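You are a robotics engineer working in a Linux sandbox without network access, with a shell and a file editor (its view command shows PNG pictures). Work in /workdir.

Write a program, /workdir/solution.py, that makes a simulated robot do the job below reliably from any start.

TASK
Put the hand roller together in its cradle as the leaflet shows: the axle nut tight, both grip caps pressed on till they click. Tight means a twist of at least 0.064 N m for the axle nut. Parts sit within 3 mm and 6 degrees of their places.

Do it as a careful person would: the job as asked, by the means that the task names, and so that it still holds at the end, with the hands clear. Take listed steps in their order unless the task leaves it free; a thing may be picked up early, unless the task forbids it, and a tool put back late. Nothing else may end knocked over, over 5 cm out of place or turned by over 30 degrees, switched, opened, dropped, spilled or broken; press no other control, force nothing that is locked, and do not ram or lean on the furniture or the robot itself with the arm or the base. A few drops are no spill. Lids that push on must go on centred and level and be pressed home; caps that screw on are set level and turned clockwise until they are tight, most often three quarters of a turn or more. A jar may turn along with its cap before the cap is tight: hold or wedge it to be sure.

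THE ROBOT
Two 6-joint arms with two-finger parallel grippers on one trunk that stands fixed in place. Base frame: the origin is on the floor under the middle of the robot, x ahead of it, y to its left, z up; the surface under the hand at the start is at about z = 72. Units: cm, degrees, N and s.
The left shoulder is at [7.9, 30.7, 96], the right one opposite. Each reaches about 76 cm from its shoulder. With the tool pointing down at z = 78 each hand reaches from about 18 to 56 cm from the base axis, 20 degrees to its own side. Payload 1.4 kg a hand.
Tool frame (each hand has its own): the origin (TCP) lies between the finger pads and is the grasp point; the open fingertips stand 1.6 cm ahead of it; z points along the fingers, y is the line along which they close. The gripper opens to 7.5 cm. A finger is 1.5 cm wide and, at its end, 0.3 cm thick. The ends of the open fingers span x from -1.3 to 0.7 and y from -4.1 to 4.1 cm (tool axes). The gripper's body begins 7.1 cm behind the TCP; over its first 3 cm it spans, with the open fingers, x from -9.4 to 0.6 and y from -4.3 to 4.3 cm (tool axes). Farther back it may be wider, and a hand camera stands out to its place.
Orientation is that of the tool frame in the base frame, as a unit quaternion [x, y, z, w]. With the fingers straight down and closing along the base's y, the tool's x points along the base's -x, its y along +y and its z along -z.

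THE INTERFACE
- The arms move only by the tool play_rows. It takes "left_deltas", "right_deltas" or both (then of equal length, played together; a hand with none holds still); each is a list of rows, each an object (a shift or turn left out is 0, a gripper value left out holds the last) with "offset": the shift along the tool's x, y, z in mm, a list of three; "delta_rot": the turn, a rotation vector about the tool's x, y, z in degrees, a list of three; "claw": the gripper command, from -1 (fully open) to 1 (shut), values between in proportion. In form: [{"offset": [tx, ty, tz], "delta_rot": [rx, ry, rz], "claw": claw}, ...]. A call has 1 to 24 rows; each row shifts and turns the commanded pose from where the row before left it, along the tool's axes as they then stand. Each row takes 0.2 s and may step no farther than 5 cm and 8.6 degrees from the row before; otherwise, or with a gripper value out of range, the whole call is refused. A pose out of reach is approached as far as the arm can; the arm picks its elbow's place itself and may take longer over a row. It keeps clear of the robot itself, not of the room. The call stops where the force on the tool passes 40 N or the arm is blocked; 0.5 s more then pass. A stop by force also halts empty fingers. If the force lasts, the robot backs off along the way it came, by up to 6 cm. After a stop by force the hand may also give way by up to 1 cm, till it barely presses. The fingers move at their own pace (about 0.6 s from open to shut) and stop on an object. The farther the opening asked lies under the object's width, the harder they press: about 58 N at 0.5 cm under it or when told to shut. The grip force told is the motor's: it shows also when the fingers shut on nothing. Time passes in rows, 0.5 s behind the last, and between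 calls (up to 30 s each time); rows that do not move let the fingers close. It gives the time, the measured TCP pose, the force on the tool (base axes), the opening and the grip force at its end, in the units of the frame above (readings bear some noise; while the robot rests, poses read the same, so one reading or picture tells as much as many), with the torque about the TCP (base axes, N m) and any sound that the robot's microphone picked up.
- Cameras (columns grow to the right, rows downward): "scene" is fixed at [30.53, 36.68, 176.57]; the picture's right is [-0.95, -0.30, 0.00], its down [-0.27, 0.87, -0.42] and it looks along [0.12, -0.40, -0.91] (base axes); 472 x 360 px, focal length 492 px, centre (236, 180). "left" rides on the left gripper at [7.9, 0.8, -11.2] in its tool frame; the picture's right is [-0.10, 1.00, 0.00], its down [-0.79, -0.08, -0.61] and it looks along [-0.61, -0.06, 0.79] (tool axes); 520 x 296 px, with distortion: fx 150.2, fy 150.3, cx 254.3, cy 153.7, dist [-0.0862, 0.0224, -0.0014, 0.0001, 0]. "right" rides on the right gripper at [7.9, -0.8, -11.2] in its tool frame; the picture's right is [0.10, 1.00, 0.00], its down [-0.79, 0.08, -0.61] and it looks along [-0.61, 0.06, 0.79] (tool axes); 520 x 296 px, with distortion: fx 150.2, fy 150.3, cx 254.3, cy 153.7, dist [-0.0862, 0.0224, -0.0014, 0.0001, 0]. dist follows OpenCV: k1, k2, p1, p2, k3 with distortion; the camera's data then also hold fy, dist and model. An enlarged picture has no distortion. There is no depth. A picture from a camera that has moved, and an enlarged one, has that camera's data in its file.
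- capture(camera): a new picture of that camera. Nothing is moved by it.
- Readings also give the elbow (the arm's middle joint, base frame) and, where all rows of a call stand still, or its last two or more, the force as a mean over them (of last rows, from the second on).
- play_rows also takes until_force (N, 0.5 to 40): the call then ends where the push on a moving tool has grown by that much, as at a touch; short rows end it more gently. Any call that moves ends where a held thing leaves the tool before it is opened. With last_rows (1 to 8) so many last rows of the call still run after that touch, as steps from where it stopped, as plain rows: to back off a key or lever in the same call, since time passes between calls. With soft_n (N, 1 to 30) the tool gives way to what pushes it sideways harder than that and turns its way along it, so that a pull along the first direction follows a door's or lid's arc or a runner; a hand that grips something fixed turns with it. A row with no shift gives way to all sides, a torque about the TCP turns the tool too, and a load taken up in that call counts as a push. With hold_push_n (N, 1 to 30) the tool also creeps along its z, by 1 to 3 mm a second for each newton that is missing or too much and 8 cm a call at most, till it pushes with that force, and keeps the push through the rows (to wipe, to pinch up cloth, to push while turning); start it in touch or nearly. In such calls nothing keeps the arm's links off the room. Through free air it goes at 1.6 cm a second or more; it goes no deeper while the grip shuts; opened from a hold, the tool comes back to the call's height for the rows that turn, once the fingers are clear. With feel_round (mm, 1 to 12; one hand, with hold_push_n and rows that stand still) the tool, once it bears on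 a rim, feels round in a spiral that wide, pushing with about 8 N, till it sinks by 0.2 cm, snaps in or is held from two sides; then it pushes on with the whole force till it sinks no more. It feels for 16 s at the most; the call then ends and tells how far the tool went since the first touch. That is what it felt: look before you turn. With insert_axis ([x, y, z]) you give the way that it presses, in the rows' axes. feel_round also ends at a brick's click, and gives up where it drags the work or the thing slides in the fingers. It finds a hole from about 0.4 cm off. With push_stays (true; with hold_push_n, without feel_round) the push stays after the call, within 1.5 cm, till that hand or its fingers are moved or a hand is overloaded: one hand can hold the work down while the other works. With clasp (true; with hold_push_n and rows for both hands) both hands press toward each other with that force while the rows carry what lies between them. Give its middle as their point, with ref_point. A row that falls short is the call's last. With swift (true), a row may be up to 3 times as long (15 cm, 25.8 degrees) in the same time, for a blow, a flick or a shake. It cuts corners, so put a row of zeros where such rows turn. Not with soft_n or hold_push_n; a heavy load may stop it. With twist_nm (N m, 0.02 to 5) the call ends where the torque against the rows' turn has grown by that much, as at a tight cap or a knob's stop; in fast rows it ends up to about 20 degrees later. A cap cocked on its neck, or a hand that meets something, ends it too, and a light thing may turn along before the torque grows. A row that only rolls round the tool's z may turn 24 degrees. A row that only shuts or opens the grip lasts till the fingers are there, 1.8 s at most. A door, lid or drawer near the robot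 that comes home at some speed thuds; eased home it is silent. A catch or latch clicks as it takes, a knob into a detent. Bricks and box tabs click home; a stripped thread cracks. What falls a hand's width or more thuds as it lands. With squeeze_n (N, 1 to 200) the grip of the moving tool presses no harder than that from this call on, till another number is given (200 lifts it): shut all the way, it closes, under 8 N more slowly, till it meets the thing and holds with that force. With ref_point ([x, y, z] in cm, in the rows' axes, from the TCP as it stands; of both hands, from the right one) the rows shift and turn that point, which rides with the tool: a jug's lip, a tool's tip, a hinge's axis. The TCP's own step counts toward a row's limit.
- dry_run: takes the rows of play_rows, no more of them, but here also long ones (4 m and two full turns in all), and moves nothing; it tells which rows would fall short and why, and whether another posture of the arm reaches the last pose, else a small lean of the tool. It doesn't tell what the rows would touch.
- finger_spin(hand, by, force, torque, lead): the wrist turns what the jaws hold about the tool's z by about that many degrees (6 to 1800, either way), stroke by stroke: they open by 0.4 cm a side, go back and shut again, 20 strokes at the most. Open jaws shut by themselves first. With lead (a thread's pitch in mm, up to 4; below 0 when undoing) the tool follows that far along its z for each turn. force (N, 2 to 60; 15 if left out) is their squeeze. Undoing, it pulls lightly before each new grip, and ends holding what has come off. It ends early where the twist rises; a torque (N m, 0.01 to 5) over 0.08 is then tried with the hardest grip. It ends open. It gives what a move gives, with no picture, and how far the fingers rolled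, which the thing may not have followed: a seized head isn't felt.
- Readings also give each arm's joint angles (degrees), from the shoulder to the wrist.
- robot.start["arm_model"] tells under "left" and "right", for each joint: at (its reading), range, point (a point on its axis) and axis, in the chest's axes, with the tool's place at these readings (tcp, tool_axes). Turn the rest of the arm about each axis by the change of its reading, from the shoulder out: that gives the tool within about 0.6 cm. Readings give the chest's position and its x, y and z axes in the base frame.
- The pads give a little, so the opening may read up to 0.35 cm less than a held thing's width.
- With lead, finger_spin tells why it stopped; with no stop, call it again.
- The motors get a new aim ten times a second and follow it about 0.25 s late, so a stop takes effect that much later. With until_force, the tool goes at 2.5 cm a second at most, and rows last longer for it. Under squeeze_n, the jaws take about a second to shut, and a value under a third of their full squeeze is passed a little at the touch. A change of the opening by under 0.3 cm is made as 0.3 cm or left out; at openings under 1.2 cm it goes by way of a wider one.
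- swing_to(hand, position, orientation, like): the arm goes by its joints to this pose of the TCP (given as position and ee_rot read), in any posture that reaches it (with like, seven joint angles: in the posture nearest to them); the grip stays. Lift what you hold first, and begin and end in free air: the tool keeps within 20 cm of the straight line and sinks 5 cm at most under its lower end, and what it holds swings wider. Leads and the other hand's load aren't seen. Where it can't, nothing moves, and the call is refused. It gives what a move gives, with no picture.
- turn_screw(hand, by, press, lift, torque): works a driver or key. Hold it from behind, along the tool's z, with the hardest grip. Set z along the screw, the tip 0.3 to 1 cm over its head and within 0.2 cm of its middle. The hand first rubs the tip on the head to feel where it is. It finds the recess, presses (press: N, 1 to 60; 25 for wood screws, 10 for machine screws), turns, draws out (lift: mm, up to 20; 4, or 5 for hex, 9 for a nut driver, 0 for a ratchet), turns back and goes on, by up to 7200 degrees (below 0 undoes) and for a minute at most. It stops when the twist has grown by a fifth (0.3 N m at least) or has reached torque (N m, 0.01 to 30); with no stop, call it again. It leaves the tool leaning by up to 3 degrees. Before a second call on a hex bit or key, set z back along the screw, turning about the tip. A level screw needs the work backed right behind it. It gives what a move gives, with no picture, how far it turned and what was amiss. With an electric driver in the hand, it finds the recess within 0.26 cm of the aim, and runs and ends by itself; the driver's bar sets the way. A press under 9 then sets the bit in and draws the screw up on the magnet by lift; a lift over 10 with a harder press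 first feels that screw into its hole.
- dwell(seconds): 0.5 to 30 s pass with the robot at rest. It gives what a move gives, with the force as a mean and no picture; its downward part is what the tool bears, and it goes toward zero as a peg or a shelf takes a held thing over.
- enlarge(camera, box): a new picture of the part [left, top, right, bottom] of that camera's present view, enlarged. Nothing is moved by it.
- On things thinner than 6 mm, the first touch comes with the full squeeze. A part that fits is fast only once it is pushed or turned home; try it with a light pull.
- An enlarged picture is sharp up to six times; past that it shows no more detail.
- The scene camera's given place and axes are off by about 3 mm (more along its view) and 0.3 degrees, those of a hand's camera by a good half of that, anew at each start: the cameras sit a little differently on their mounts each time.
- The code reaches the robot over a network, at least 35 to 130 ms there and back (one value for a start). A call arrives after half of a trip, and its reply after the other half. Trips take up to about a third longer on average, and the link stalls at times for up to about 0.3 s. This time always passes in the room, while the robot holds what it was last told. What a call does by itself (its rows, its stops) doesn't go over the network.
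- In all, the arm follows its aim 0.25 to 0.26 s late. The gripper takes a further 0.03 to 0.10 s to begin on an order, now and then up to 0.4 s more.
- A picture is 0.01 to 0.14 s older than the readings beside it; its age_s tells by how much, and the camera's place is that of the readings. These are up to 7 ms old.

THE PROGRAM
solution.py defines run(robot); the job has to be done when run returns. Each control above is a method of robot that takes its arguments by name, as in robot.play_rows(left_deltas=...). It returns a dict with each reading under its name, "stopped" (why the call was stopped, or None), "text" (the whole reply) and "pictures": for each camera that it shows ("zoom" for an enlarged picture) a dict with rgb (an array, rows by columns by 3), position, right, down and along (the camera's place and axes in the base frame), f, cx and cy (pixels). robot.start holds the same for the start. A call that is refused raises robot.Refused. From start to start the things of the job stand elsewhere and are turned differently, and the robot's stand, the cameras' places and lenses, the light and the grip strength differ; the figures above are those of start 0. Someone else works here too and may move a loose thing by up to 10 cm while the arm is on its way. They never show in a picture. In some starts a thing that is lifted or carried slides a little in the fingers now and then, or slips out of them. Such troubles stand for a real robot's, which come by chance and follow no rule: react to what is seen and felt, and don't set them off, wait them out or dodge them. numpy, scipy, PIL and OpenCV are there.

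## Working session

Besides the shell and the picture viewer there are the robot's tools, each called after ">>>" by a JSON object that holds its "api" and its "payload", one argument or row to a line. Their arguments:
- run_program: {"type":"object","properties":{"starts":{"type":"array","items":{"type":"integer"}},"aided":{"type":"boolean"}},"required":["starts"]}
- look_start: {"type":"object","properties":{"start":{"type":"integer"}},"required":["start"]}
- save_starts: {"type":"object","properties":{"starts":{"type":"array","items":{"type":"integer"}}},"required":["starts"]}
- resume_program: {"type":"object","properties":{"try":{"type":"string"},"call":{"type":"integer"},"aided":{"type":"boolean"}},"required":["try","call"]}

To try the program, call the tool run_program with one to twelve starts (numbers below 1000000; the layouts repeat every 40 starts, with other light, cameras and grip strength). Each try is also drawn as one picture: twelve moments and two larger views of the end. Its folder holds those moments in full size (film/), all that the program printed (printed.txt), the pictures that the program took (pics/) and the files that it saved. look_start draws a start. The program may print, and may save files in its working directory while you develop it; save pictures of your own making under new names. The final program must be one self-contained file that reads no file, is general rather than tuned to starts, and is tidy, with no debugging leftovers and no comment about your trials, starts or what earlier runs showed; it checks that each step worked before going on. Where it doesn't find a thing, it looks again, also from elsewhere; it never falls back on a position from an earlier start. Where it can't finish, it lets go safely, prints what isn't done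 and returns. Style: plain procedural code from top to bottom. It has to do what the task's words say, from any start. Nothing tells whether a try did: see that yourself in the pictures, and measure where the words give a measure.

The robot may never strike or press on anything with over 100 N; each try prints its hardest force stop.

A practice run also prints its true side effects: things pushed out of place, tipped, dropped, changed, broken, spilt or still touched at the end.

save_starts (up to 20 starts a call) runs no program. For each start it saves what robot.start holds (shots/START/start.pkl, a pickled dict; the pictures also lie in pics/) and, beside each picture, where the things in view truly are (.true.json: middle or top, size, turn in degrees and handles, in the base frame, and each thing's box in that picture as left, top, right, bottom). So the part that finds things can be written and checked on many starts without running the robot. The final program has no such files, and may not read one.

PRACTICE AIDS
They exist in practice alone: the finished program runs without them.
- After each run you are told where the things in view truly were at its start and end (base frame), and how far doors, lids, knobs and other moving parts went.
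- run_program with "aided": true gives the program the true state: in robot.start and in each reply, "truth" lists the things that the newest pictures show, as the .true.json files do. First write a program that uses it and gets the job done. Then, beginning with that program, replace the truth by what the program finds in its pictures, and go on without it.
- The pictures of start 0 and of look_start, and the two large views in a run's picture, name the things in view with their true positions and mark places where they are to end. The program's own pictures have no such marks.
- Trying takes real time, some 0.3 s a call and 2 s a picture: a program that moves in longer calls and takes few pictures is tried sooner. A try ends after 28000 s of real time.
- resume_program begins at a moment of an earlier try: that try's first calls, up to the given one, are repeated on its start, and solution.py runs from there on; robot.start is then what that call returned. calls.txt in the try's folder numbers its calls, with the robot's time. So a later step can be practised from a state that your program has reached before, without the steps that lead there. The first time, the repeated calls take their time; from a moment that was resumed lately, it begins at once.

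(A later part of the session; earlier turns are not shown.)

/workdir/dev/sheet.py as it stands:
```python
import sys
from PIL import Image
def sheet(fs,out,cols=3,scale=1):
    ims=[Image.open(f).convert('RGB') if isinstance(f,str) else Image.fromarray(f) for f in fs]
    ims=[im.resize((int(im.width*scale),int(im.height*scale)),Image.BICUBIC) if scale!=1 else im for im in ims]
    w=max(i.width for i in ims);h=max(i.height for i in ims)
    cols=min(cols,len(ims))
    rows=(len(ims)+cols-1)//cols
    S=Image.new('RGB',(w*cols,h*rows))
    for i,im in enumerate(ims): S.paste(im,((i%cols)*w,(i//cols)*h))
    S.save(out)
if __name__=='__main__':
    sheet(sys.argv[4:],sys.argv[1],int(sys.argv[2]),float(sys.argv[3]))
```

>>> {"api": "run_program", "payload": {
  "starts": [30,31,32,33,34,35,36,37,38,39]
}}

```text
start 30: the program ran to its end; ended at 1726 s after 1235 calls; force stops 0; side effects: none; picture: runs/054_start30/film.png
truly, at the start (base frame, cm): nylon bush middle [48.9, -12.9, 73.3], turned 28.0 degrees; roller core middle [46.9, 31.0, 76.1], turned -172.0 degrees; rubber sleeve middle [44.0, 17.6, 76.1], turned 110.0 degrees; nylon bush middle [56.0, 22.0, 73.3], turned 90.0 degrees; wooden grip middle [52.0, -24.7, 73.7], turned 55.0 degrees; side arm middle [47.0, 1.5, 74.3], turned 110.0 degrees; axle nut middle [39.0, -12.3, 73.1], turned 60.0 degrees; project board middle [52.5, -2.0, 74.3], turned -90.0 degrees; roller frame middle [58.0, -3.7, 77.7], turned -90.0 degrees
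truly, at the end (base frame, cm): nylon bush middle [58.0, 3.9, 73.6], turned 50.0 degrees; roller core middle [58.0, 3.9, 77.1], turned 152.0 degrees; rubber sleeve middle [58.0, 3.9, 77.1], turned 109.0 degrees; nylon bush middle [58.0, 3.9, 80.5], turned 75.0 degrees; wooden grip middle [58.0, -7.2, 77.1], turned 91.0 degrees; side arm middle [58.0, -3.8, 79.9], turned -90.0 degrees; axle nut middle [58.0, 3.9, 82.2], turned 83.0 degrees; grip cap middle [58.0, -3.9, 79.2], turned -175.0 degrees; grip cap middle [58.1, -10.7, 79.2], turned -170.0 degrees
The roller is together, its nut tight and both caps clicked on.

start 31: the program ran to its end; ended at 1360 s after 1071 calls; force stops 0; side effects: none; picture: runs/054_start31/film.png
truly, at the start (base frame, cm): nylon bush middle [39.2, 20.8, 73.3], turned -117.0 degrees; roller core middle [35.9, 8.5, 76.1], turned -126.0 degrees; rubber sleeve middle [36.9, 46.6, 76.1], turned -93.0 degrees; nylon bush middle [46.0, 37.0, 73.3], turned 90.0 degrees; wooden grip middle [41.7, -19.8, 73.7], turned -160.0 degrees; side arm middle [22.9, 14.3, 72.9], turned 83.0 degrees; axle nut middle [26.7, -10.9, 73.1], turned 30.0 degrees; grip cap middle [36.3, 1.0, 73.2], turned -173.0 degrees; grip cap middle [42.1, -3.6, 73.2], turned 43.0 degrees; roller frame middle [48.0, 11.3, 77.7], turned -90.0 degrees; project board middle [42.5, 13.0, 74.3], turned -90.0 degrees; hand roller leaflet middle [72.0, 13.0, 85.3], turned -90.0 degrees
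truly, at the end (base frame, cm): nylon bush middle [48.0, 19.1, 73.6], turned -43.0 degrees; roller core middle [48.0, 19.1, 77.1], turned -178.0 degrees; rubber sleeve middle [48.0, 19.1, 77.1], turned -108.0 degrees; nylon bush middle [48.0, 19.1, 80.5], turned 73.0 degrees; wooden grip middle [47.9, 7.9, 77.1], turned -90.0 degrees; side arm middle [48.0, 11.4, 79.9], turned -90.0 degrees; axle nut middle [48.0, 19.1, 82.2], turned 87.0 degrees; grip cap middle [48.0, 11.3, 79.2], turned -114.0 degrees; grip cap middle [48.0, 4.5, 79.2], turned 44.0 degrees; project board middle [42.5, 13.0, 74.3], turned -90.0 degrees; roller frame middle [48.0, 11.4, 77.7], turned -90.0 degrees
The roller is together, its nut tight and both caps clicked on.

start 32: the program ran to its end; ended at 1358 s after 1089 calls; force stops 0; side effects: none; picture: runs/054_start32/film.png
truly, at the start (base frame, cm): nylon bush middle [45.7, 13.6, 73.3], turned -130.0 degrees; roller core middle [50.5, 23.9, 76.1], turned 78.0 degrees; rubber sleeve middle [48.3, 7.6, 76.1], turned -173.0 degrees; nylon bush middle [51.0, 37.0, 73.3], turned 90.0 degrees; wooden grip middle [44.1, -21.0, 73.7], turned -170.0 degrees; side arm middle [36.2, 36.8, 74.3], turned 118.0 degrees; axle nut middle [30.4, -4.8, 72.9], turned -137.0 degrees; grip cap middle [35.0, 10.4, 73.2], turned 128.0 degrees; grip cap middle [40.4, 0.3, 73.2], turned 117.0 degrees; roller frame middle [53.0, 11.3, 77.7], turned -90.0 degrees; project board middle [47.5, 13.0, 74.3], turned -90.0 degrees
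truly, at the end (base frame, cm): nylon bush middle [53.1, 19.1, 73.6], turned 112.0 degrees; roller core middle [53.1, 19.1, 77.1], turned 78.0 degrees; rubber sleeve middle [53.1, 19.1, 77.1], turned -136.0 degrees; nylon bush middle [53.1, 19.1, 80.5], turned 102.0 degrees; wooden grip middle [53.0, 7.9, 77.1], turned -91.0 degrees; side arm middle [53.0, 11.4, 79.9], turned -90.0 degrees; axle nut middle [53.1, 19.0, 82.2], turned 50.0 degrees; grip cap middle [53.1, 4.4, 79.2], turned 131.0 degrees; grip cap middle [53.1, 11.2, 79.2], turned 125.0 degrees; project board middle [47.5, 13.0, 74.3], turned -90.0 degrees; roller frame middle [53.1, 11.3, 77.7], turned -90.0 degrees
The roller is together, its nut tight and both caps clicked on.

start 33: the program ran to its end; ended at 1593 s after 1206 calls; force stops 0; side effects: none; picture: runs/054_start33/film.png
truly, at the start (base frame, cm): nylon bush middle [44.3, 29.4, 73.3], turned -113.0 degrees; roller core middle [35.2, 45.7, 76.1], turned 50.0 degrees; rubber sleeve middle [32.0, 31.0, 76.1], turned -33.0 degrees; nylon bush middle [51.0, 37.0, 73.3], turned 90.0 degrees; wooden grip middle [47.7, -16.5, 73.7], turned -176.0 degrees; side arm middle [33.3, 3.0, 74.3], turned -133.0 degrees; axle nut middle [44.7, 15.7, 73.1], turned -144.0 degrees; grip cap middle [35.4, 12.2, 73.2], turned 82.0 degrees; project board middle [47.5, 13.0, 74.3], turned -90.0 degrees; roller frame middle [53.0, 11.3, 77.7], turned -90.0 degrees
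truly, at the end (base frame, cm): nylon bush middle [53.1, 19.1, 73.6], turned 134.0 degrees; roller core middle [53.1, 19.1, 77.1], turned 116.0 degrees; rubber sleeve middle [53.1, 19.2, 77.1], turned -28.0 degrees; nylon bush middle [53.1, 19.1, 80.5], turned -125.0 degrees; wooden grip middle [53.1, 7.9, 77.1], turned 90.0 degrees; side arm middle [53.0, 11.4, 79.9], turned -90.0 degrees; axle nut middle [53.1, 19.1, 82.2], turned 34.0 degrees; grip cap middle [53.1, 4.5, 79.2], turned 34.0 degrees; grip cap middle [53.1, 11.3, 79.2], turned 117.0 degrees; project board middle [47.5, 13.0, 74.3], turned -90.0 degrees; roller frame middle [53.1, 11.4, 77.7], turned -90.0 degrees
The roller is together, its nut tight and both caps clicked on.

start 34: the program ran to its end; ended at 1953 s after 1361 calls; force stops 0; side effects: none; picture: runs/054_start34/film.png
truly, at the start (base frame, cm): nylon bush middle [42.4, 27.2, 73.3], turned -93.0 degrees; roller core middle [48.9, 30.9, 76.1], turned 97.0 degrees; rubber sleeve middle [43.3, 3.3, 76.1], turned -114.0 degrees; nylon bush middle [61.0, 22.0, 73.3], turned 90.0 degrees; wooden grip middle [45.9, -35.6, 73.7], turned 101.0 degrees; side arm middle [49.2, -13.0, 74.9], turned -75.0 degrees; axle nut middle [44.4, 15.7, 73.1], turned -87.0 degrees; grip cap middle [41.7, -14.6, 73.2], turned -139.0 degrees; grip cap middle [40.1, -24.4, 72.6], turned -34.0 degrees; project board middle [57.5, -2.0, 74.3], turned -90.0 degrees; roller frame middle [63.0, -3.7, 77.7], turned -90.0 degrees
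truly, at the end (base frame, cm): nylon bush middle [63.1, 3.9, 73.6], turned -159.0 degrees; roller core middle [63.0, 3.9, 77.1], turned 79.0 degrees; rubber sleeve middle [63.0, 4.0, 77.1], turned -107.0 degrees; nylon bush middle [63.0, 3.9, 80.5], turned 127.0 degrees; wooden grip middle [63.1, -7.2, 77.1], turned 91.0 degrees; side arm middle [63.0, -3.8, 79.9], turned -89.0 degrees; axle nut middle [63.0, 3.9, 82.2], turned -87.0 degrees; grip cap middle [63.1, -10.7, 79.2], turned -138.0 degrees; grip cap middle [63.1, -3.9, 79.2], turned -15.0 degrees
Trying again: the fingers have missed the upper bush, or caught something else
Trying again: the fingers have missed the upper bush, or caught something else
Trying again: the near cap is not where it was
The roller is together, its nut tight and both caps clicked on.

start 35: the program ran to its end; ended at 1698 s after 1303 calls; force stops 0; side effects: none; picture: runs/054_start35/film.png
truly, at the start (base frame, cm): nylon bush middle [43.8, 4.6, 73.3], turned 168.0 degrees; roller core middle [44.6, 9.3, 76.1], turned 129.0 degrees; rubber sleeve middle [34.1, 4.0, 76.1], turned 162.0 degrees; nylon bush middle [51.0, 27.0, 73.3], turned 90.0 degrees; wooden grip middle [46.7, -7.9, 73.7], turned -84.0 degrees; side arm middle [34.4, 31.7, 74.3], turned 98.0 degrees; axle nut middle [43.1, -19.2, 73.1], turned 82.0 degrees; grip cap middle [30.2, -21.2, 72.9], turned 95.0 degrees; project board middle [47.5, 3.0, 74.3], turned -90.0 degrees; roller frame middle [53.0, 1.3, 77.7], turned -90.0 degrees
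truly, at the end (base frame, cm): nylon bush middle [53.1, 8.9, 73.6], turned 75.0 degrees; roller core middle [53.1, 8.9, 77.1], turned 135.0 degrees; rubber sleeve middle [53.1, 9.0, 77.1], turned -167.0 degrees; nylon bush middle [53.1, 8.9, 80.5], turned 92.0 degrees; wooden grip middle [53.1, -2.2, 77.1], turned -90.0 degrees; side arm middle [53.2, 1.2, 79.9], turned -90.0 degrees; axle nut middle [53.1, 8.9, 82.2], turned 107.0 degrees; grip cap middle [53.1, 1.1, 79.2], turned -77.0 degrees; grip cap middle [53.1, -5.7, 79.2], turned -157.0 degrees
Trying again: the lower bush is not where it was
Trying again: the near cap has shifted too far in the fingers
The roller is together, its nut tight and both caps clicked on.

start 36: the program ran to its end; ended at 1647 s after 1230 calls; force stops 0; side effects: none; picture: runs/054_start36/film.png
truly, at the start (base frame, cm): nylon bush middle [43.0, -12.2, 73.3], turned -8.0 degrees; roller core middle [27.8, 10.8, 76.1], turned -88.0 degrees; rubber sleeve middle [46.3, 15.3, 76.1], turned 81.0 degrees; nylon bush middle [46.0, 27.0, 73.3], turned 90.0 degrees; wooden grip middle [27.9, -24.2, 73.7], turned 106.0 degrees; side arm middle [33.3, 31.5, 74.3], turned -61.0 degrees; axle nut middle [44.0, -2.6, 73.1], turned -13.0 degrees; grip cap middle [28.8, -4.4, 73.2], turned 131.0 degrees; grip cap middle [39.2, -1.3, 73.2], turned 84.0 degrees; project board middle [42.5, 3.0, 74.3], turned -90.0 degrees; roller frame middle [48.0, 1.3, 77.7], turned -90.0 degrees; hand roller leaflet middle [72.8, 15.1, 85.3], turned -89.0 degrees
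truly, at the end (base frame, cm): nylon bush middle [48.1, 9.1, 73.6], turned -33.0 degrees; roller core middle [48.1, 9.1, 77.1], turned -67.0 degrees; rubber sleeve middle [48.2, 9.2, 77.1], turned 30.0 degrees; nylon bush middle [48.1, 9.1, 80.6], turned -39.0 degrees; wooden grip middle [48.0, -2.1, 77.1], turned -90.0 degrees; side arm middle [48.1, 1.4, 79.9], turned -90.0 degrees; axle nut middle [48.1, 9.1, 82.2], turned 15.0 degrees; grip cap middle [48.1, 1.3, 79.2], turned 111.0 degrees; grip cap middle [48.1, -5.5, 79.2], turned -106.0 degrees
The roller is together, its nut tight and both caps clicked on.

start 37: the program ran to its end; ended at 1860 s after 1337 calls; force stops 0; side effects: none; picture: runs/054_start37/film.png
truly, at the start (base frame, cm): nylon bush middle [45.2, 25.4, 73.3], turned 158.0 degrees; roller core middle [46.2, 18.0, 76.1], turned -35.0 degrees; rubber sleeve middle [53.0, 30.8, 76.1], turned 170.0 degrees; nylon bush middle [61.0, 22.0, 73.3], turned 90.0 degrees; wooden grip middle [56.7, -15.8, 73.7], turned -105.0 degrees; side arm middle [44.3, 2.1, 74.6], turned -51.0 degrees; axle nut middle [42.7, 9.7, 73.1], turned -127.0 degrees; grip cap middle [56.2, 7.1, 73.2], turned 32.0 degrees; grip cap middle [45.9, -20.9, 73.2], turned -54.0 degrees; project board middle [57.5, -2.0, 74.3], turned -90.0 degrees; roller frame middle [63.0, -3.7, 77.7], turned -90.0 degrees
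truly, at the end (base frame, cm): nylon bush middle [63.0, 4.0, 73.6], turned 115.0 degrees; roller core middle [63.0, 4.0, 77.1], turned -48.0 degrees; rubber sleeve middle [63.0, 4.0, 77.1], turned 147.0 degrees; nylon bush middle [63.0, 4.0, 80.5], turned 89.0 degrees; wooden grip middle [63.1, -7.1, 77.1], turned -89.0 degrees; side arm middle [63.0, -3.8, 79.9], turned -90.0 degrees; axle nut middle [63.0, 4.0, 82.2], turned -128.0 degrees; grip cap middle [63.1, -10.6, 79.2], turned -2.0 degrees; grip cap middle [63.0, -3.8, 79.2], turned -43.0 degrees
The roller is together, its nut tight and both caps clicked on.

start 38: the program ran to its end; ended at 1677 s after 1209 calls; force stops 0; side effects: none; picture: runs/054_start38/film.png
truly, at the start (base frame, cm): nylon bush middle [25.2, 9.4, 73.1], turned -107.0 degrees; roller core middle [39.1, 19.5, 76.1], turned 96.0 degrees; rubber sleeve middle [39.2, -15.4, 76.1], turned -45.0 degrees; nylon bush middle [46.0, 22.0, 73.3], turned 90.0 degrees; wooden grip middle [31.4, -21.8, 73.7], turned 112.0 degrees; side arm middle [41.1, 31.3, 74.3], turned 27.0 degrees; axle nut middle [27.0, -13.3, 73.1], turned -157.0 degrees; grip cap middle [44.1, 5.8, 73.2], turned 30.0 degrees; grip cap middle [36.9, -35.5, 73.2], turned 25.0 degrees; roller frame middle [48.0, -3.7, 77.7], turned -90.0 degrees; project board middle [42.5, -2.0, 74.3], turned -90.0 degrees
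truly, at the end (base frame, cm): nylon bush middle [48.0, 4.1, 73.6], turned -40.0 degrees; roller core middle [48.1, 4.0, 77.1], turned -161.0 degrees; rubber sleeve middle [48.1, 4.1, 77.1], turned -11.0 degrees; nylon bush middle [48.1, 4.0, 80.6], turned -179.0 degrees; wooden grip middle [48.0, -7.1, 77.1], turned -90.0 degrees; side arm middle [48.0, -3.6, 79.9], turned -90.0 degrees; axle nut middle [48.0, 4.1, 82.2], turned 35.0 degrees; grip cap middle [48.0, -10.5, 79.2], turned -29.0 degrees; grip cap middle [48.0, -3.7, 79.2], turned -22.0 degrees
Trying again: the far cap is not where it was
Trying again: the far cap is not where it was
The roller is together, its nut tight and both caps clicked on.

start 39: the program ran to its end; ended at 1427 s after 1084 calls; force stops 0; side effects: none; picture: runs/054_start39/film.png
truly, at the start (base frame, cm): nylon bush middle [23.8, 4.3, 73.3], turned -116.0 degrees; roller core middle [31.5, 24.3, 76.1], turned 136.0 degrees; rubber sleeve middle [24.1, 29.9, 76.1], turned -24.0 degrees; nylon bush middle [41.0, 27.0, 73.3], turned 90.0 degrees; wooden grip middle [41.0, -16.0, 73.7], turned -66.0 degrees; side arm middle [34.0, 1.7, 74.3], turned -111.0 degrees; axle nut middle [25.8, -25.9, 73.1], turned -170.0 degrees; grip cap middle [25.1, -30.4, 73.2], turned 131.0 degrees; grip cap middle [31.8, -8.9, 73.2], turned 96.0 degrees; roller frame middle [43.0, 1.3, 77.7], turned -90.0 degrees; project board middle [37.5, 3.0, 74.3], turned -90.0 degrees; hand roller leaflet middle [67.9, 11.5, 85.3], turned -95.0 degrees
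truly, at the end (base frame, cm): nylon bush middle [43.0, 9.1, 73.6], turned -92.0 degrees; roller core middle [43.0, 9.1, 77.1], turned 120.0 degrees; rubber sleeve middle [43.0, 9.1, 77.1], turned -120.0 degrees; nylon bush middle [43.0, 9.1, 80.5], turned 67.0 degrees; wooden grip middle [43.0, -2.1, 77.1], turned 90.0 degrees; side arm middle [43.0, 1.3, 79.9], turned -90.0 degrees; axle nut middle [43.0, 9.1, 82.2], turned 162.0 degrees; grip cap middle [43.0, -5.5, 79.2], turned 69.0 degrees; grip cap middle [43.0, 1.3, 79.2], turned 138.0 degrees
The roller is together, its nut tight and both caps clicked on.
```

```bash
cd /workdir; cmp solution.py /tmp/built_054.py && echo same-as-run; cat src/i_nut.py; ls runs/054_start30 | head; head -c 600 runs/054_start30/calls.txt; echo; for s in 30 31 32 33 34 35 36 37 38 39; do echo "== $s: $(grep -ci click runs/054_start$s/calls.txt) click lines, $(grep -ciE 'thud|crack' runs/054_start$s/calls.txt) thud/crack, $(grep -c finger_spin runs/054_start$s/calls.txt) spins"; done; grep -n '#' solution.py | cut -c1-150
```

```text
same-as-run
# ---------------------------------------------------------------- turning the nut

NUT_OPENING, NUT_LEAD = 3.2, 0.1
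NUT_SQUEEZE, NUT_TWIST = 25, 0.075


def nut_grasp(azimuth, pitch):
    """The tool's pose, from the middle of the nut's seat, with its fingertips just clear of the side arm."""
    R = facing(azimuth, pitch)
    pad, lowest = [-0.3 - pitch / 300, 0, 1.1 - pitch / 150], [0.55, 0, 1.6]
    return pose(0.12 * UP - R @ pad * [1, 1, 0] - R @ lowest * UP, R)


def nut_strokes(place):
    """The hand, the pitch and the run of azimuths, clockwise, that give the longest stroke."""
    azimuths, points, options = np.arange(170, -171, -5), obstacles("nut", "frame", "arm", "upper bush", "sleeve", "core"), []
    for hand in HANDS:
        for pitch in np.arange(0, 61, 7.5):
            poses = np.array([shifted(nut_grasp(a, pitch), place) for a in azimuths])
            good = np.minimum(room_at(hand, poses), room_at(hand, pose(2 * UP) @ poses)) > 1
            good[good] = [hand_gap(T, NUT_OPENING, points) > 0.4 for T in poses[good]]
            for run in np.split(np.arange(len(good)), np.nonzero(np.diff(good))[0] + 1):
                if good[run[0]] and len(run) > 4:
                    spare = max(len(run) - 29, 0) // 2
                    run = run[spare:spare + 29]
                    options.append((np.log(len(run)) - pitch / 45 + spare / 100, hand, pitch, azimuths[run].tolist()))
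    if not options:
        raise Trouble("the nut cannot be reached")
    return max(options)[1:]


def turn_once(hand, poses, nut):
    """Grips the nut and turns it along these poses; gives the angle, the twist at the end and what stopped it."""
    arm, points = arms[hand], carry(inverse(poses[0]), [nut])
    glide(hand, poses[0])
    look(hand, 1.6)
    settle(hand, poses[0], points, 0.15, 0.1)
    shut(hand, NUT_SQUEEZE)
    gripped = arm["width"] > 1.7
    dbg('   nut grip', misses(hand, poses[0], points), arm["width"], world["reply"][hand + "_torque"])
    reply = play(hand, [read_of(hand, shifted(T, -0.15 * UP)) for T in poses[:len(poses) if gripped else 1]], twist_nm=NUT_TWIST)
    reached = min(range(len(poses)), key=lambda k: angle_between(poses[k][:3, 1], tool(hand)[:3, 1]))
    dbg('   nut turn', 5 * reached, reply["stopped"], arm["width"], world["reply"][hand + "_torque"], arm["force"], carry(tool(hand), points)[0] - nut)
    open_to(hand, NUT_OPENING)
    play(hand, line(arm["read"], read_of(hand, shifted(poses[reached], 0.5 * UP)), 0.8, 4)
         + [read_of(hand, shifted(T, 0.5 * UP)) for T in poses[reached::-1]])
    return (5 * reached, reply[hand + "_torque"][2], reply["stopped"] or "") if gripped else (0, 0.0, "")


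def run_nut_down(height):
    """Turns the nut down from that height over its seat, at last in short strokes; tells whether it came tight.

    The joints' friction can feign a tight nut's twist, and the fingers can slide on a tight nut
    before they feel it, so it has to hold out against most of several strokes."""
    place = carry(things["frame"]["T"], STEPS["nut"]["seat"][:3, 3])
    hand, pitch, azimuths = nut_strokes(place)
    dbg('NUT', hand, pitch, azimuths[0], azimuths[-1], height)
    poses = [shifted(nut_grasp(azimuth, pitch), place) for azimuth in azimuths]
    approach(hand, shifted(poses[0], 2.5 * UP), NUT_OPENING)
    look(hand, 1.6)
    glide(hand, shifted(poses[0], 0.8 * UP))
    to_go, free_twist, felt, held_out = height / NUT_LEAD, 0.15, [False], [False]
    while to_go > -2 and not (sum(held_out[-6:]) >= 4 and any(felt[-6:])):
        short = to_go < 0.5 or held_out[-1]
        angle, twist, stop = turn_once(hand, poses[:9] if short else poses, place + 0.5 * UP)
        to_go -= max(angle, 30) / 360
        free_twist = max(free_twist, twist) if to_go > 1.5 else free_twist
        felt.append(to_go < 1.5 and ("torque" in stop or twist > free_twist + 0.08))
        held_out.append(felt[-1] or short and "left the tool" in stop)
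        dbg('   to go', to_go, felt[-1], held_out[-1])
    rise(hand, 2.5)
    return to_go > -2 or sum(felt) >= 3
calls.txt
film
film.png
pics
printed.txt
solution.py
1 2.0 s play_rows
2 3.4 s play_rows
3 3.5 s enlarge
4 5.0 s play_rows
5 5.1 s enlarge
6 5.2 s enlarge
7 7.9 s play_rows
8 8.0 s enlarge
9 8.1 s enlarge
10 10.4 s play_rows
11 11.8 s play_rows
12 12.0 s enlarge
13 13.4 s play_rows
14 13.5 s enlarge
15 13.6 s enlarge
16 16.4 s play_rows
17 16.5 s enlarge
18 16.7 s enlarge
19 21.2 s play_rows
20 24.6 s play_rows
21 24.7 s enlarge
22 27.9 s play_rows
23 28.1 s enlarge
24 30.9 s play_rows
25 31.1 s enlarge
26 34.7 s play_rows
27 34.8 s enlarge
28 39.5 s play_rows
29 39.7 s enlarge
30 44.0 s play_rows
31 44.1 s enlarge
32 49.6 s play_rows
33 50.9 s 
== 30: 0 click lines, 0 thud/crack, 0 spins
== 31: 0 click lines, 0 thud/crack, 0 spins
== 32: 0 click lines, 0 thud/crack, 0 spins
== 33: 0 click lines, 0 thud/crack, 0 spins
== 34: 0 click lines, 0 thud/crack, 0 spins
== 35: 0 click lines, 0 thud/crack, 0 spins
== 36: 0 click lines, 0 thud/crack, 0 spins
== 37: 0 click lines, 0 thud/crack, 0 spins
== 38: 0 click lines, 0 thud/crack, 0 spins
== 39: 0 click lines, 0 thud/crack, 0 spins
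28:# ---------------------------------------------------------------- poses
87:# ---------------------------------------------------------------- arm kinematics
142:# ---------------------------------------------------------------- how the arm differs from its readings
143:# The model's terms: joint offsets, sag of four joints, play of the first joint,
144:# a shift of the base, and a rest that fades as the arm moves on.
199:# ---------------------------------------------------------------- moving
281:# ---------------------------------------------------------------- pictures
347:# ---------------------------------------------------------------- the camera's pose from the mat's grid
495:# ---------------------------------------------------------------- shapes
496:# A shape has convex solids (their planes), edges (points and tangents), round
497:# posts (x, y, radius, bottom, top) and a skin of points for keeping clear of it.
675:# ---------------------------------------------------------------- fitting shapes to pictures
767:# ---------------------------------------------------------------- keeping clear of things
822:# ---------------------------------------------------------------- ways through free air
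901:# ---------------------------------------------------------------- short, exact moves
953:# ---------------------------------------------------------------- grasps
954:# A grasp is a pose of the tool in the part's frame.  Each kind of part has its
955:# grasps, their widths and likings, the turns that leave the part unchanged, and
956:# its entries: at what roll and how much higher than usual it may be let go over
957:# its seat where the arm's reach is short, with the liking for that.
1034:# ---------------------------------------------------------------- planning a carry
1035:# Worths are at most zero: they count the want of room in the arm and dislike of the grasp.
1180:# ---------------------------------------------------------------- looking at things
1256:# ---------------------------------------------------------------- finding the mat
1334:# ---------------------------------------------------------------- finding the parts
1335:# The pictures' edges are laid on level planes, where the outline of each kind of part is
1336:# sought in each stance and direction.  The best matches are then fitted and compared.
1463:        strange = 0  # upright steel mirrors the mat
1553:# ---------------------------------------------------------------- picking up and putting on
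1791:# ---------------------------------------------------------------- putting down
1847:# ---------------------------------------------------------------- pressing
1906:# ---------------------------------------------------------------- turning the nut
1976:# ---------------------------------------------------------------- the leaflet's steps
1977:# Seats are in the frame's own axes.  A gate is a height over the seat at which a
1978:# hole meets something, a height at which it has passed that, and its play there.
1979:# A press is a point of the seated part with the fingers' opening for it.
```

View /workdir/runs/054_start34/film.png

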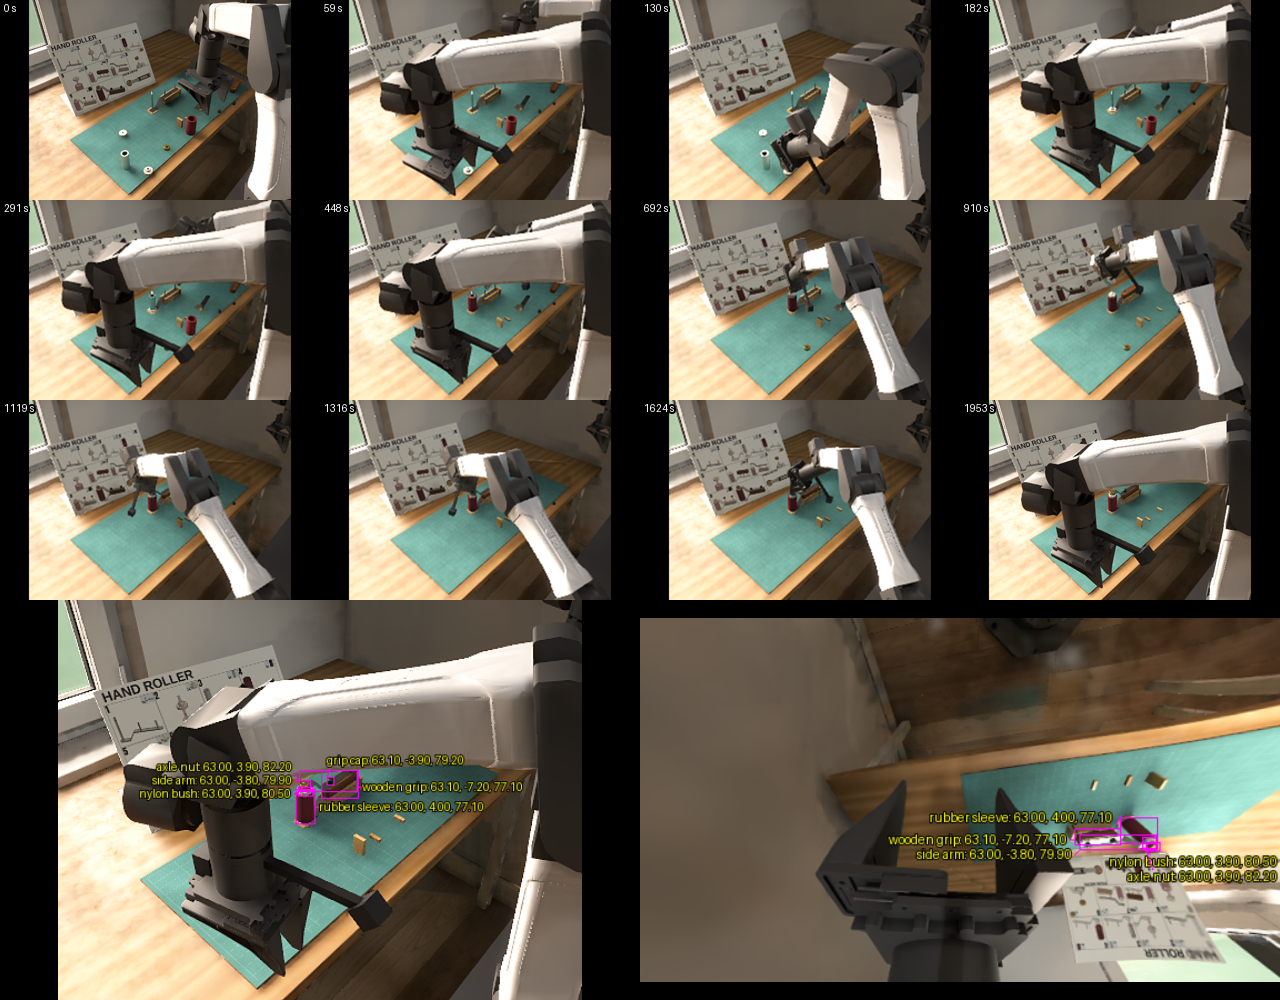

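```bash
cd /workdir; diff src_048/i_nut.py src/i_nut.py && echo nut-code-unchanged; for d in runs/048_*; do echo "$(basename $d): $(grep 'nut turn' $d/printed.txt | tail -6 | sed -E 's/.*nut turn ([0-9]+) (.*) [0-9.]+ \[ *([-0-9.]+) +([-0-9.]+) +([-0-9.]+) *\] \[.*\] \[.*/\1deg:\5/' | cut -c1-30 | tr '\n' ' ')"; done; cat dev/mish.py | head -40; cat dev/pp.py | head -20
```

```text
nut-code-unchanged
048_start21:  1514    nut turn 5 stopped in  1528    nut turn 40 None 2.02  1536    nut turn 5 stopped in  1544    nut turn 5 stopped in  1553    nut turn 40 None 2.02  1564    nut turn 5 stopped in 
048_start23: 
048_start25:   994    nut turn 130 None 2.0  1019    nut turn 130 None 1.9  1041    nut turn 110 stopped   1056    nut turn 20 stopped i  1068    nut turn 30 stopped i  1078    nut turn 25 stopped i 
048_start48:  1696    nut turn 40 None 1.96  1707    nut turn 40 None 2.03  1719    nut turn 40 None 1.96  1730    nut turn 0 stopped in  1738    nut turn 0 stopped in  1749    nut turn 15 stopped i 
048_start49:  1421    nut turn 90 None 1.95  1439    nut turn 90 None 1.95  1451    nut turn 10 stopped i  1459    nut turn 10 stopped i  1468    nut turn 5 stopped in  1475    nut turn 5 stopped in 
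048_start61:  1117    nut turn 35 stopped i  1132    nut turn 40 None 1.96  1143    nut turn 40 None 2.00  1152    nut turn 0 stopped in  1160    nut turn 0 stopped in  1169    nut turn 15 stopped i 
048_start63:  1156    nut turn 5 stopped in  1168    nut turn 40 None 1.95  1180    nut turn 40 None 1.95  1191    nut turn 40 None 1.98  1203    nut turn 40 None 1.95  1215    nut turn 40 None 1.98 
048_start65:  1169    nut turn 40 None 2.11  1182    nut turn 40 None 2.07  1193    nut turn 25 stopped i  1204    nut turn 40 None 2.04  1212    nut turn 0 stopped in  1225    nut turn 40 None 2.04 
048_start67:  1973    nut turn 140 None 1.9  1996    nut turn 140 None 1.9  2030    nut turn 125 stopped   2043    nut turn 0 stopped in  2058    nut turn 35 None 2.01  2070    nut turn 0 stopped in 
048_start69:  1542    nut turn 0 stopped in  1553    nut turn 30 stopped i  1564    nut turn 0 stopped in  1572    nut turn 40 None 2.01  1583    nut turn 40 None 2.01  1592    nut turn 0 stopped in 
import sys,glob,os,cv2,numpy as np
from PIL import Image
from sheet import sheet
ims=[]
for run in sys.argv[1:]:
    fs=sorted((int(os.path.basename(f).split('_')[0]),f) for f in glob.glob(f'/workdir/runs/{run}/pics/*_zoom.png'))
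    C=[l.split() for l in open(f'/workdir/runs/{run}/calls.txt')]
    E=[c for c in C if c[3]=='enlarge']
    for i,c in enumerate(C[:-8]):
        if c[3]=='dwell' and C[i+1][3]!='enlarge':
            k=max(j for j,e in enumerate(E) if int(e[0])<int(c[0])); print(run,c,[x[3][0] for x in C[i-5:i]],fs[k][0])
            for j in (k-3,k-2,k-1,k):
                im=np.array(Image.open(fs[j][1]).convert('RGB')); sc=400/im.shape[1]; im=cv2.resize(im,None,fx=sc,fy=sc,interpolation=cv2.INTER_AREA); im=(255*(im/255.)**0.8).astype(np.uint8)
                cv2.putText(im,'%s p%d %ss'%(run[9:],fs[j][0],E[j][1]),(3,14),0,0.5,(255,255,0),1); ims.append(im[:228])
sheet(ims,'/workdir/pics/a.png',4)
import sys,glob,os,cv2,numpy as np
from PIL import Image
from sheet import sheet
run,a,b=sys.argv[1],float(sys.argv[2]),float(sys.argv[3]); step=int(sys.argv[4]) if len(sys.argv)>4 else 1; sc=float(sys.argv[5]) if len(sys.argv)>5 else 0.62
fs=sorted((int(os.path.basename(f).split('_')[0]),f) for f in glob.glob(f'/workdir/runs/{run}/pics/*_zoom.png'))
E=[c for c in (l.split() for l in open(f'/workdir/runs/{run}/calls.txt')) if c[3]=='enlarge']
ims=[]
for (n,f),c in [x for x in zip(fs,E) if a<=float(x[1][1])<=b][::step]:
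    im=np.array(Image.open(f).convert('RGB')); im=cv2.resize(im,None,fx=sc*520/im.shape[1],fy=sc*520/im.shape[1],interpolation=cv2.INTER_AREA); im=(255*(im/255.)**0.8).astype(np.uint8)
    cv2.putText(im,'p%d c%s %ss'%(n,c[0],c[1]),(3,14),0,0.5,(255,255,0),1); ims.append(im[:int(300*sc)])
sheet(ims,'/workdir/pics/a.png',max(1,int(1650/(520*sc))))
print(len(ims))
```

```bash
cd /workdir; grep 'nut turn' runs/048_start63/printed.txt | tail -9 | cut -c1-260; echo; for d in runs/048_*; do echo "$(basename $d): torque stops $(grep 'nut turn' $d/printed.txt | tail -8 | grep -c torque), slid $(grep 'nut turn' $d/printed.txt | tail -8 | grep -c 'left the tool') of last 8"; done; cd dev; python3 mish.py 054_start34 054_start35 054_start38
```

```text
 1118    nut turn 55 stopped in row 13 (left hand): the torque grew by the amount asked; the commanded pose is now the measured one 1.95 [-0.05, -0.09, -0.06] [-3.6  1.1  0.1] [ 0.11 -0.23 -0.1 ]
 1131    nut turn 40 None 1.98 [0.06, 0.0, 0.08] [ 3.4 -1.6  0.4] [ 0.01 -0.09 -0.3 ]
 1144    nut turn 40 None 1.98 [-0.04, 0.15, 0.21] [ 8.2 -4.7  1.5] [ 0.   -0.24 -0.09]
 1156    nut turn 5 stopped in row 4 (left hand): the torque grew by the amount asked; the commanded pose is now the measured one 2.05 [-0.04, -0.08, -0.05] [-8.4  7.3 -1. ] [ 0.1  -0.01 -0.29]
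 1168    nut turn 40 None 1.95 [0.06, 0.07, 0.24] [ 9.7 -5.4  0.3] [-0.39  0.08 -0.16]
 1180    nut turn 40 None 1.95 [0.03, -0.04, 0.12] [ 0.6 -0.7  1.5] [-0.   -0.13 -0.07]
 1191    nut turn 40 None 1.98 [0.13, -0.03, 0.28] [-6.4  1.8  0.2] [ 0.31  0.01 -0.34]
 1203    nut turn 40 None 1.95 [0.05, -0.08, 0.2] [-9.7  2.7  1. ] [-0.05  0.05 -0.22]
 1215    nut turn 40 None 1.98 [-0.06, -0.21, 0.23] [-10.6   4.8   0.2] [ 0.11  0.05 -0.21]

048_start21: torque stops 4, slid 0 of last 8
048_start23: torque stops 0, slid 0 of last 8
048_start25: torque stops 4, slid 0 of last 8
048_start48: torque stops 3, slid 1 of last 8
048_start49: torque stops 4, slid 0 of last 8
048_start61: torque stops 4, slid 0 of last 8
048_start63: torque stops 1, slid 0 of last 8
048_start65: torque stops 2, slid 0 of last 8
048_start67: torque stops 3, slid 0 of last 8
048_start69: torque stops 3, slid 1 of last 8
054_start34 ['338', '429.6', 's', 'dwell'] ['p', 'p', 'p', 'p', 'p'] 362
054_start34 ['432', '552.7', 's', 'dwell'] ['p', 'p', 'p', 'p', 'p'] 461
054_start34 ['1162', '1725.7', 's', 'dwell'] ['d', 'e', 'd', 'e', 'e'] 1224
054_start35 ['95', '147.7', 's', 'dwell'] ['p', 'p', 'p', 'e', 'e'] 112
054_start35 ['1053', '1406.3', 's', 'dwell'] ['p', 'e', 'p', 'e', 'e'] 1111
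054_start38 ['1045', '1463.8', 's', 'dwell'] ['p', 'p', 'p', 'e', 'e'] 1106
054_start38 ['1077', '1512.0', 's', 'dwell'] ['p', 'e', 'd', 'e', 'e'] 1139
```

View /workdir/pics/a.png

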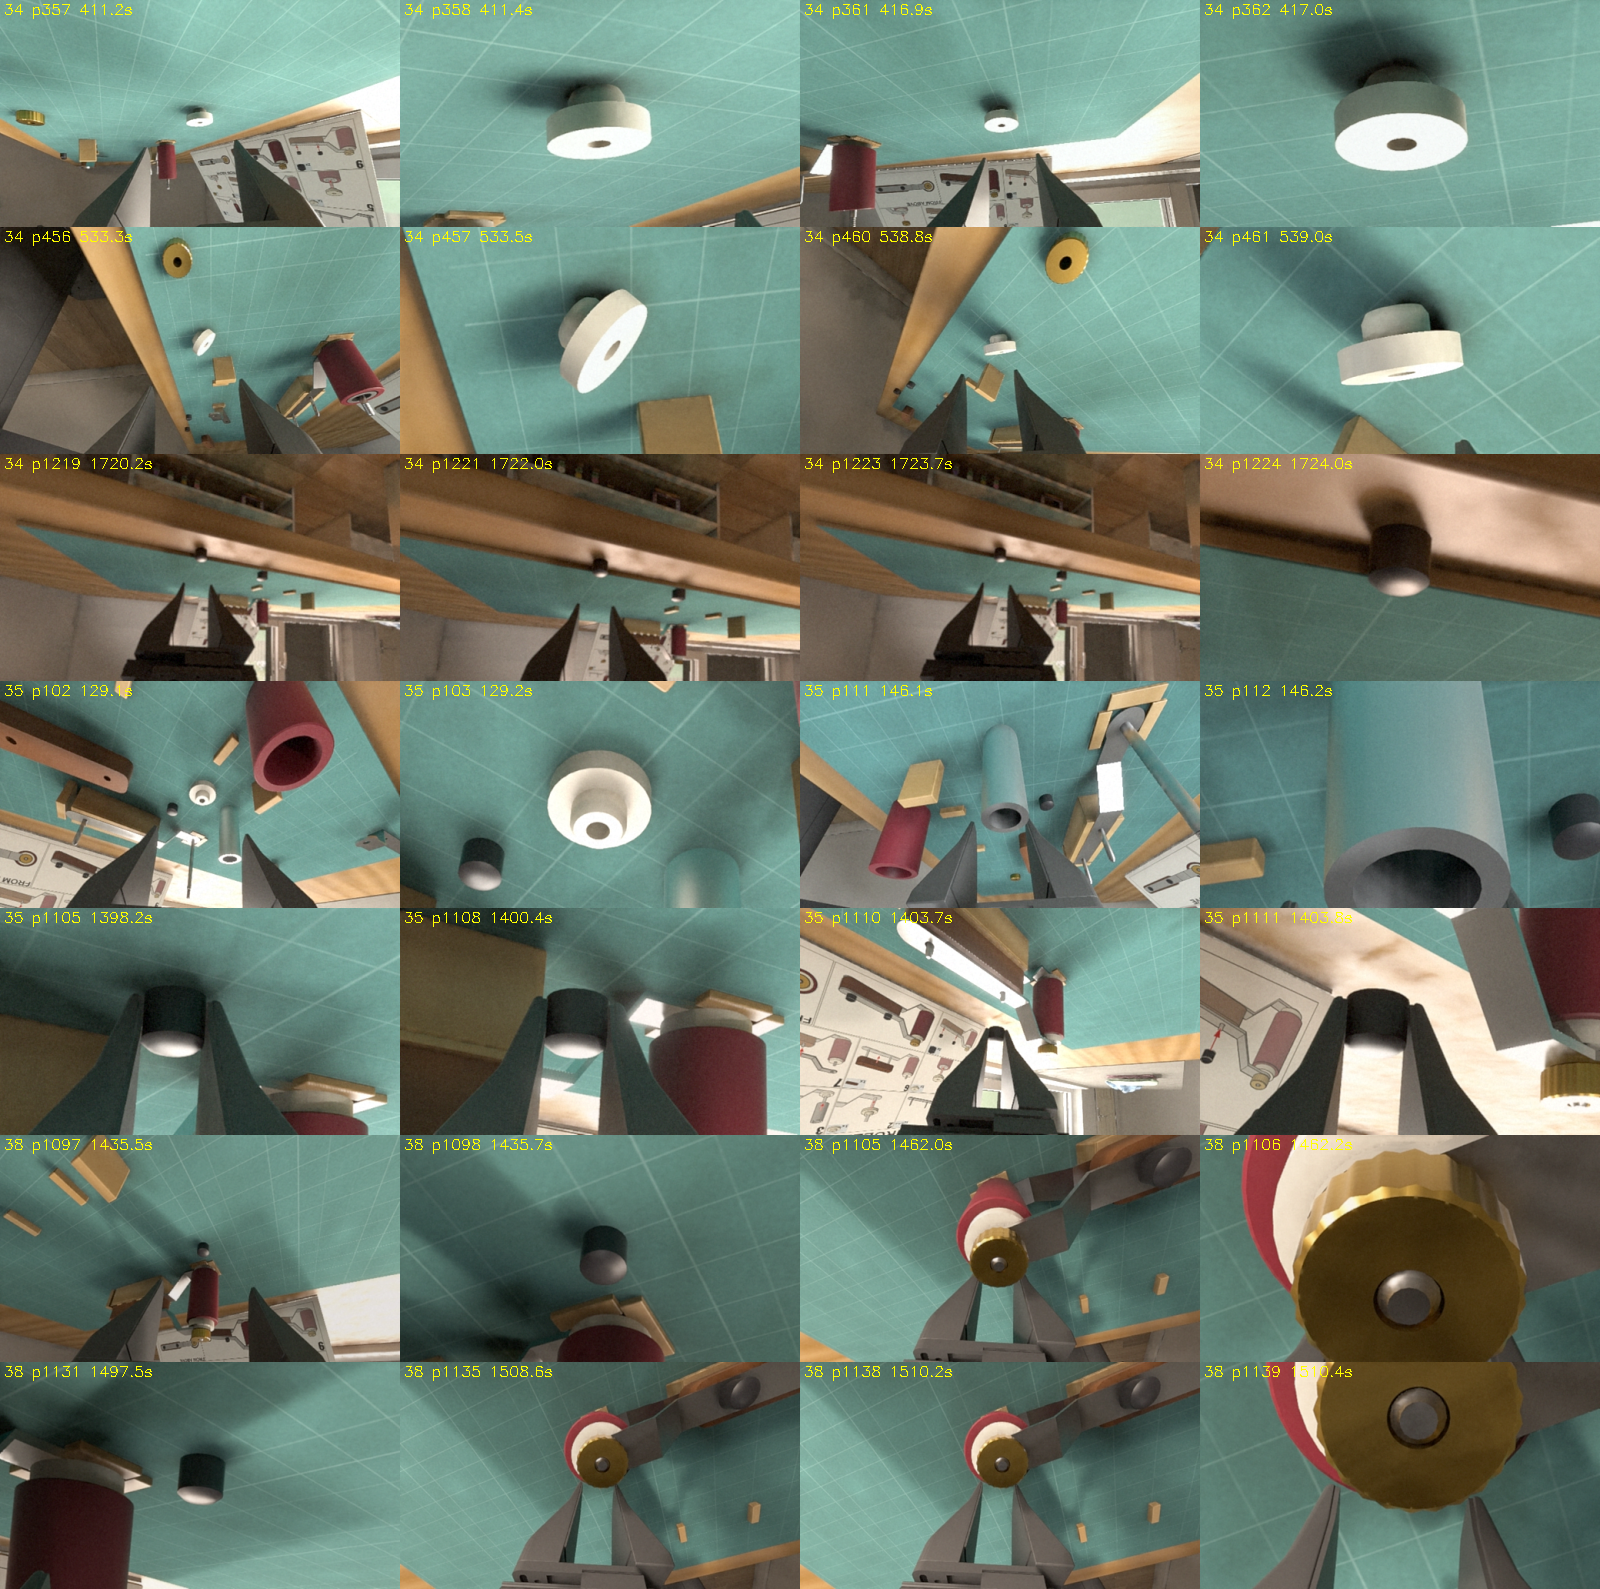

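```bash
cd /workdir/dev; python3 pp.py 054_start34 416 640 3 0.5
```

```text
19
```

View /workdir/pics/a.png

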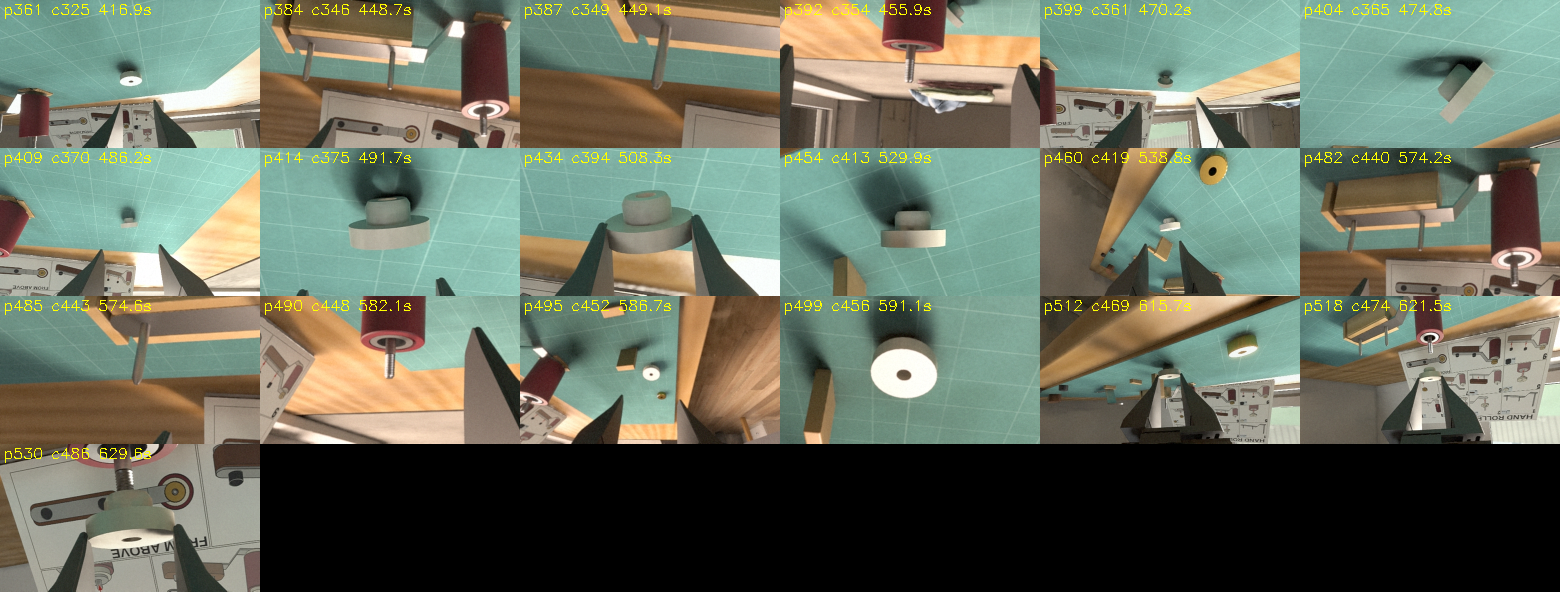

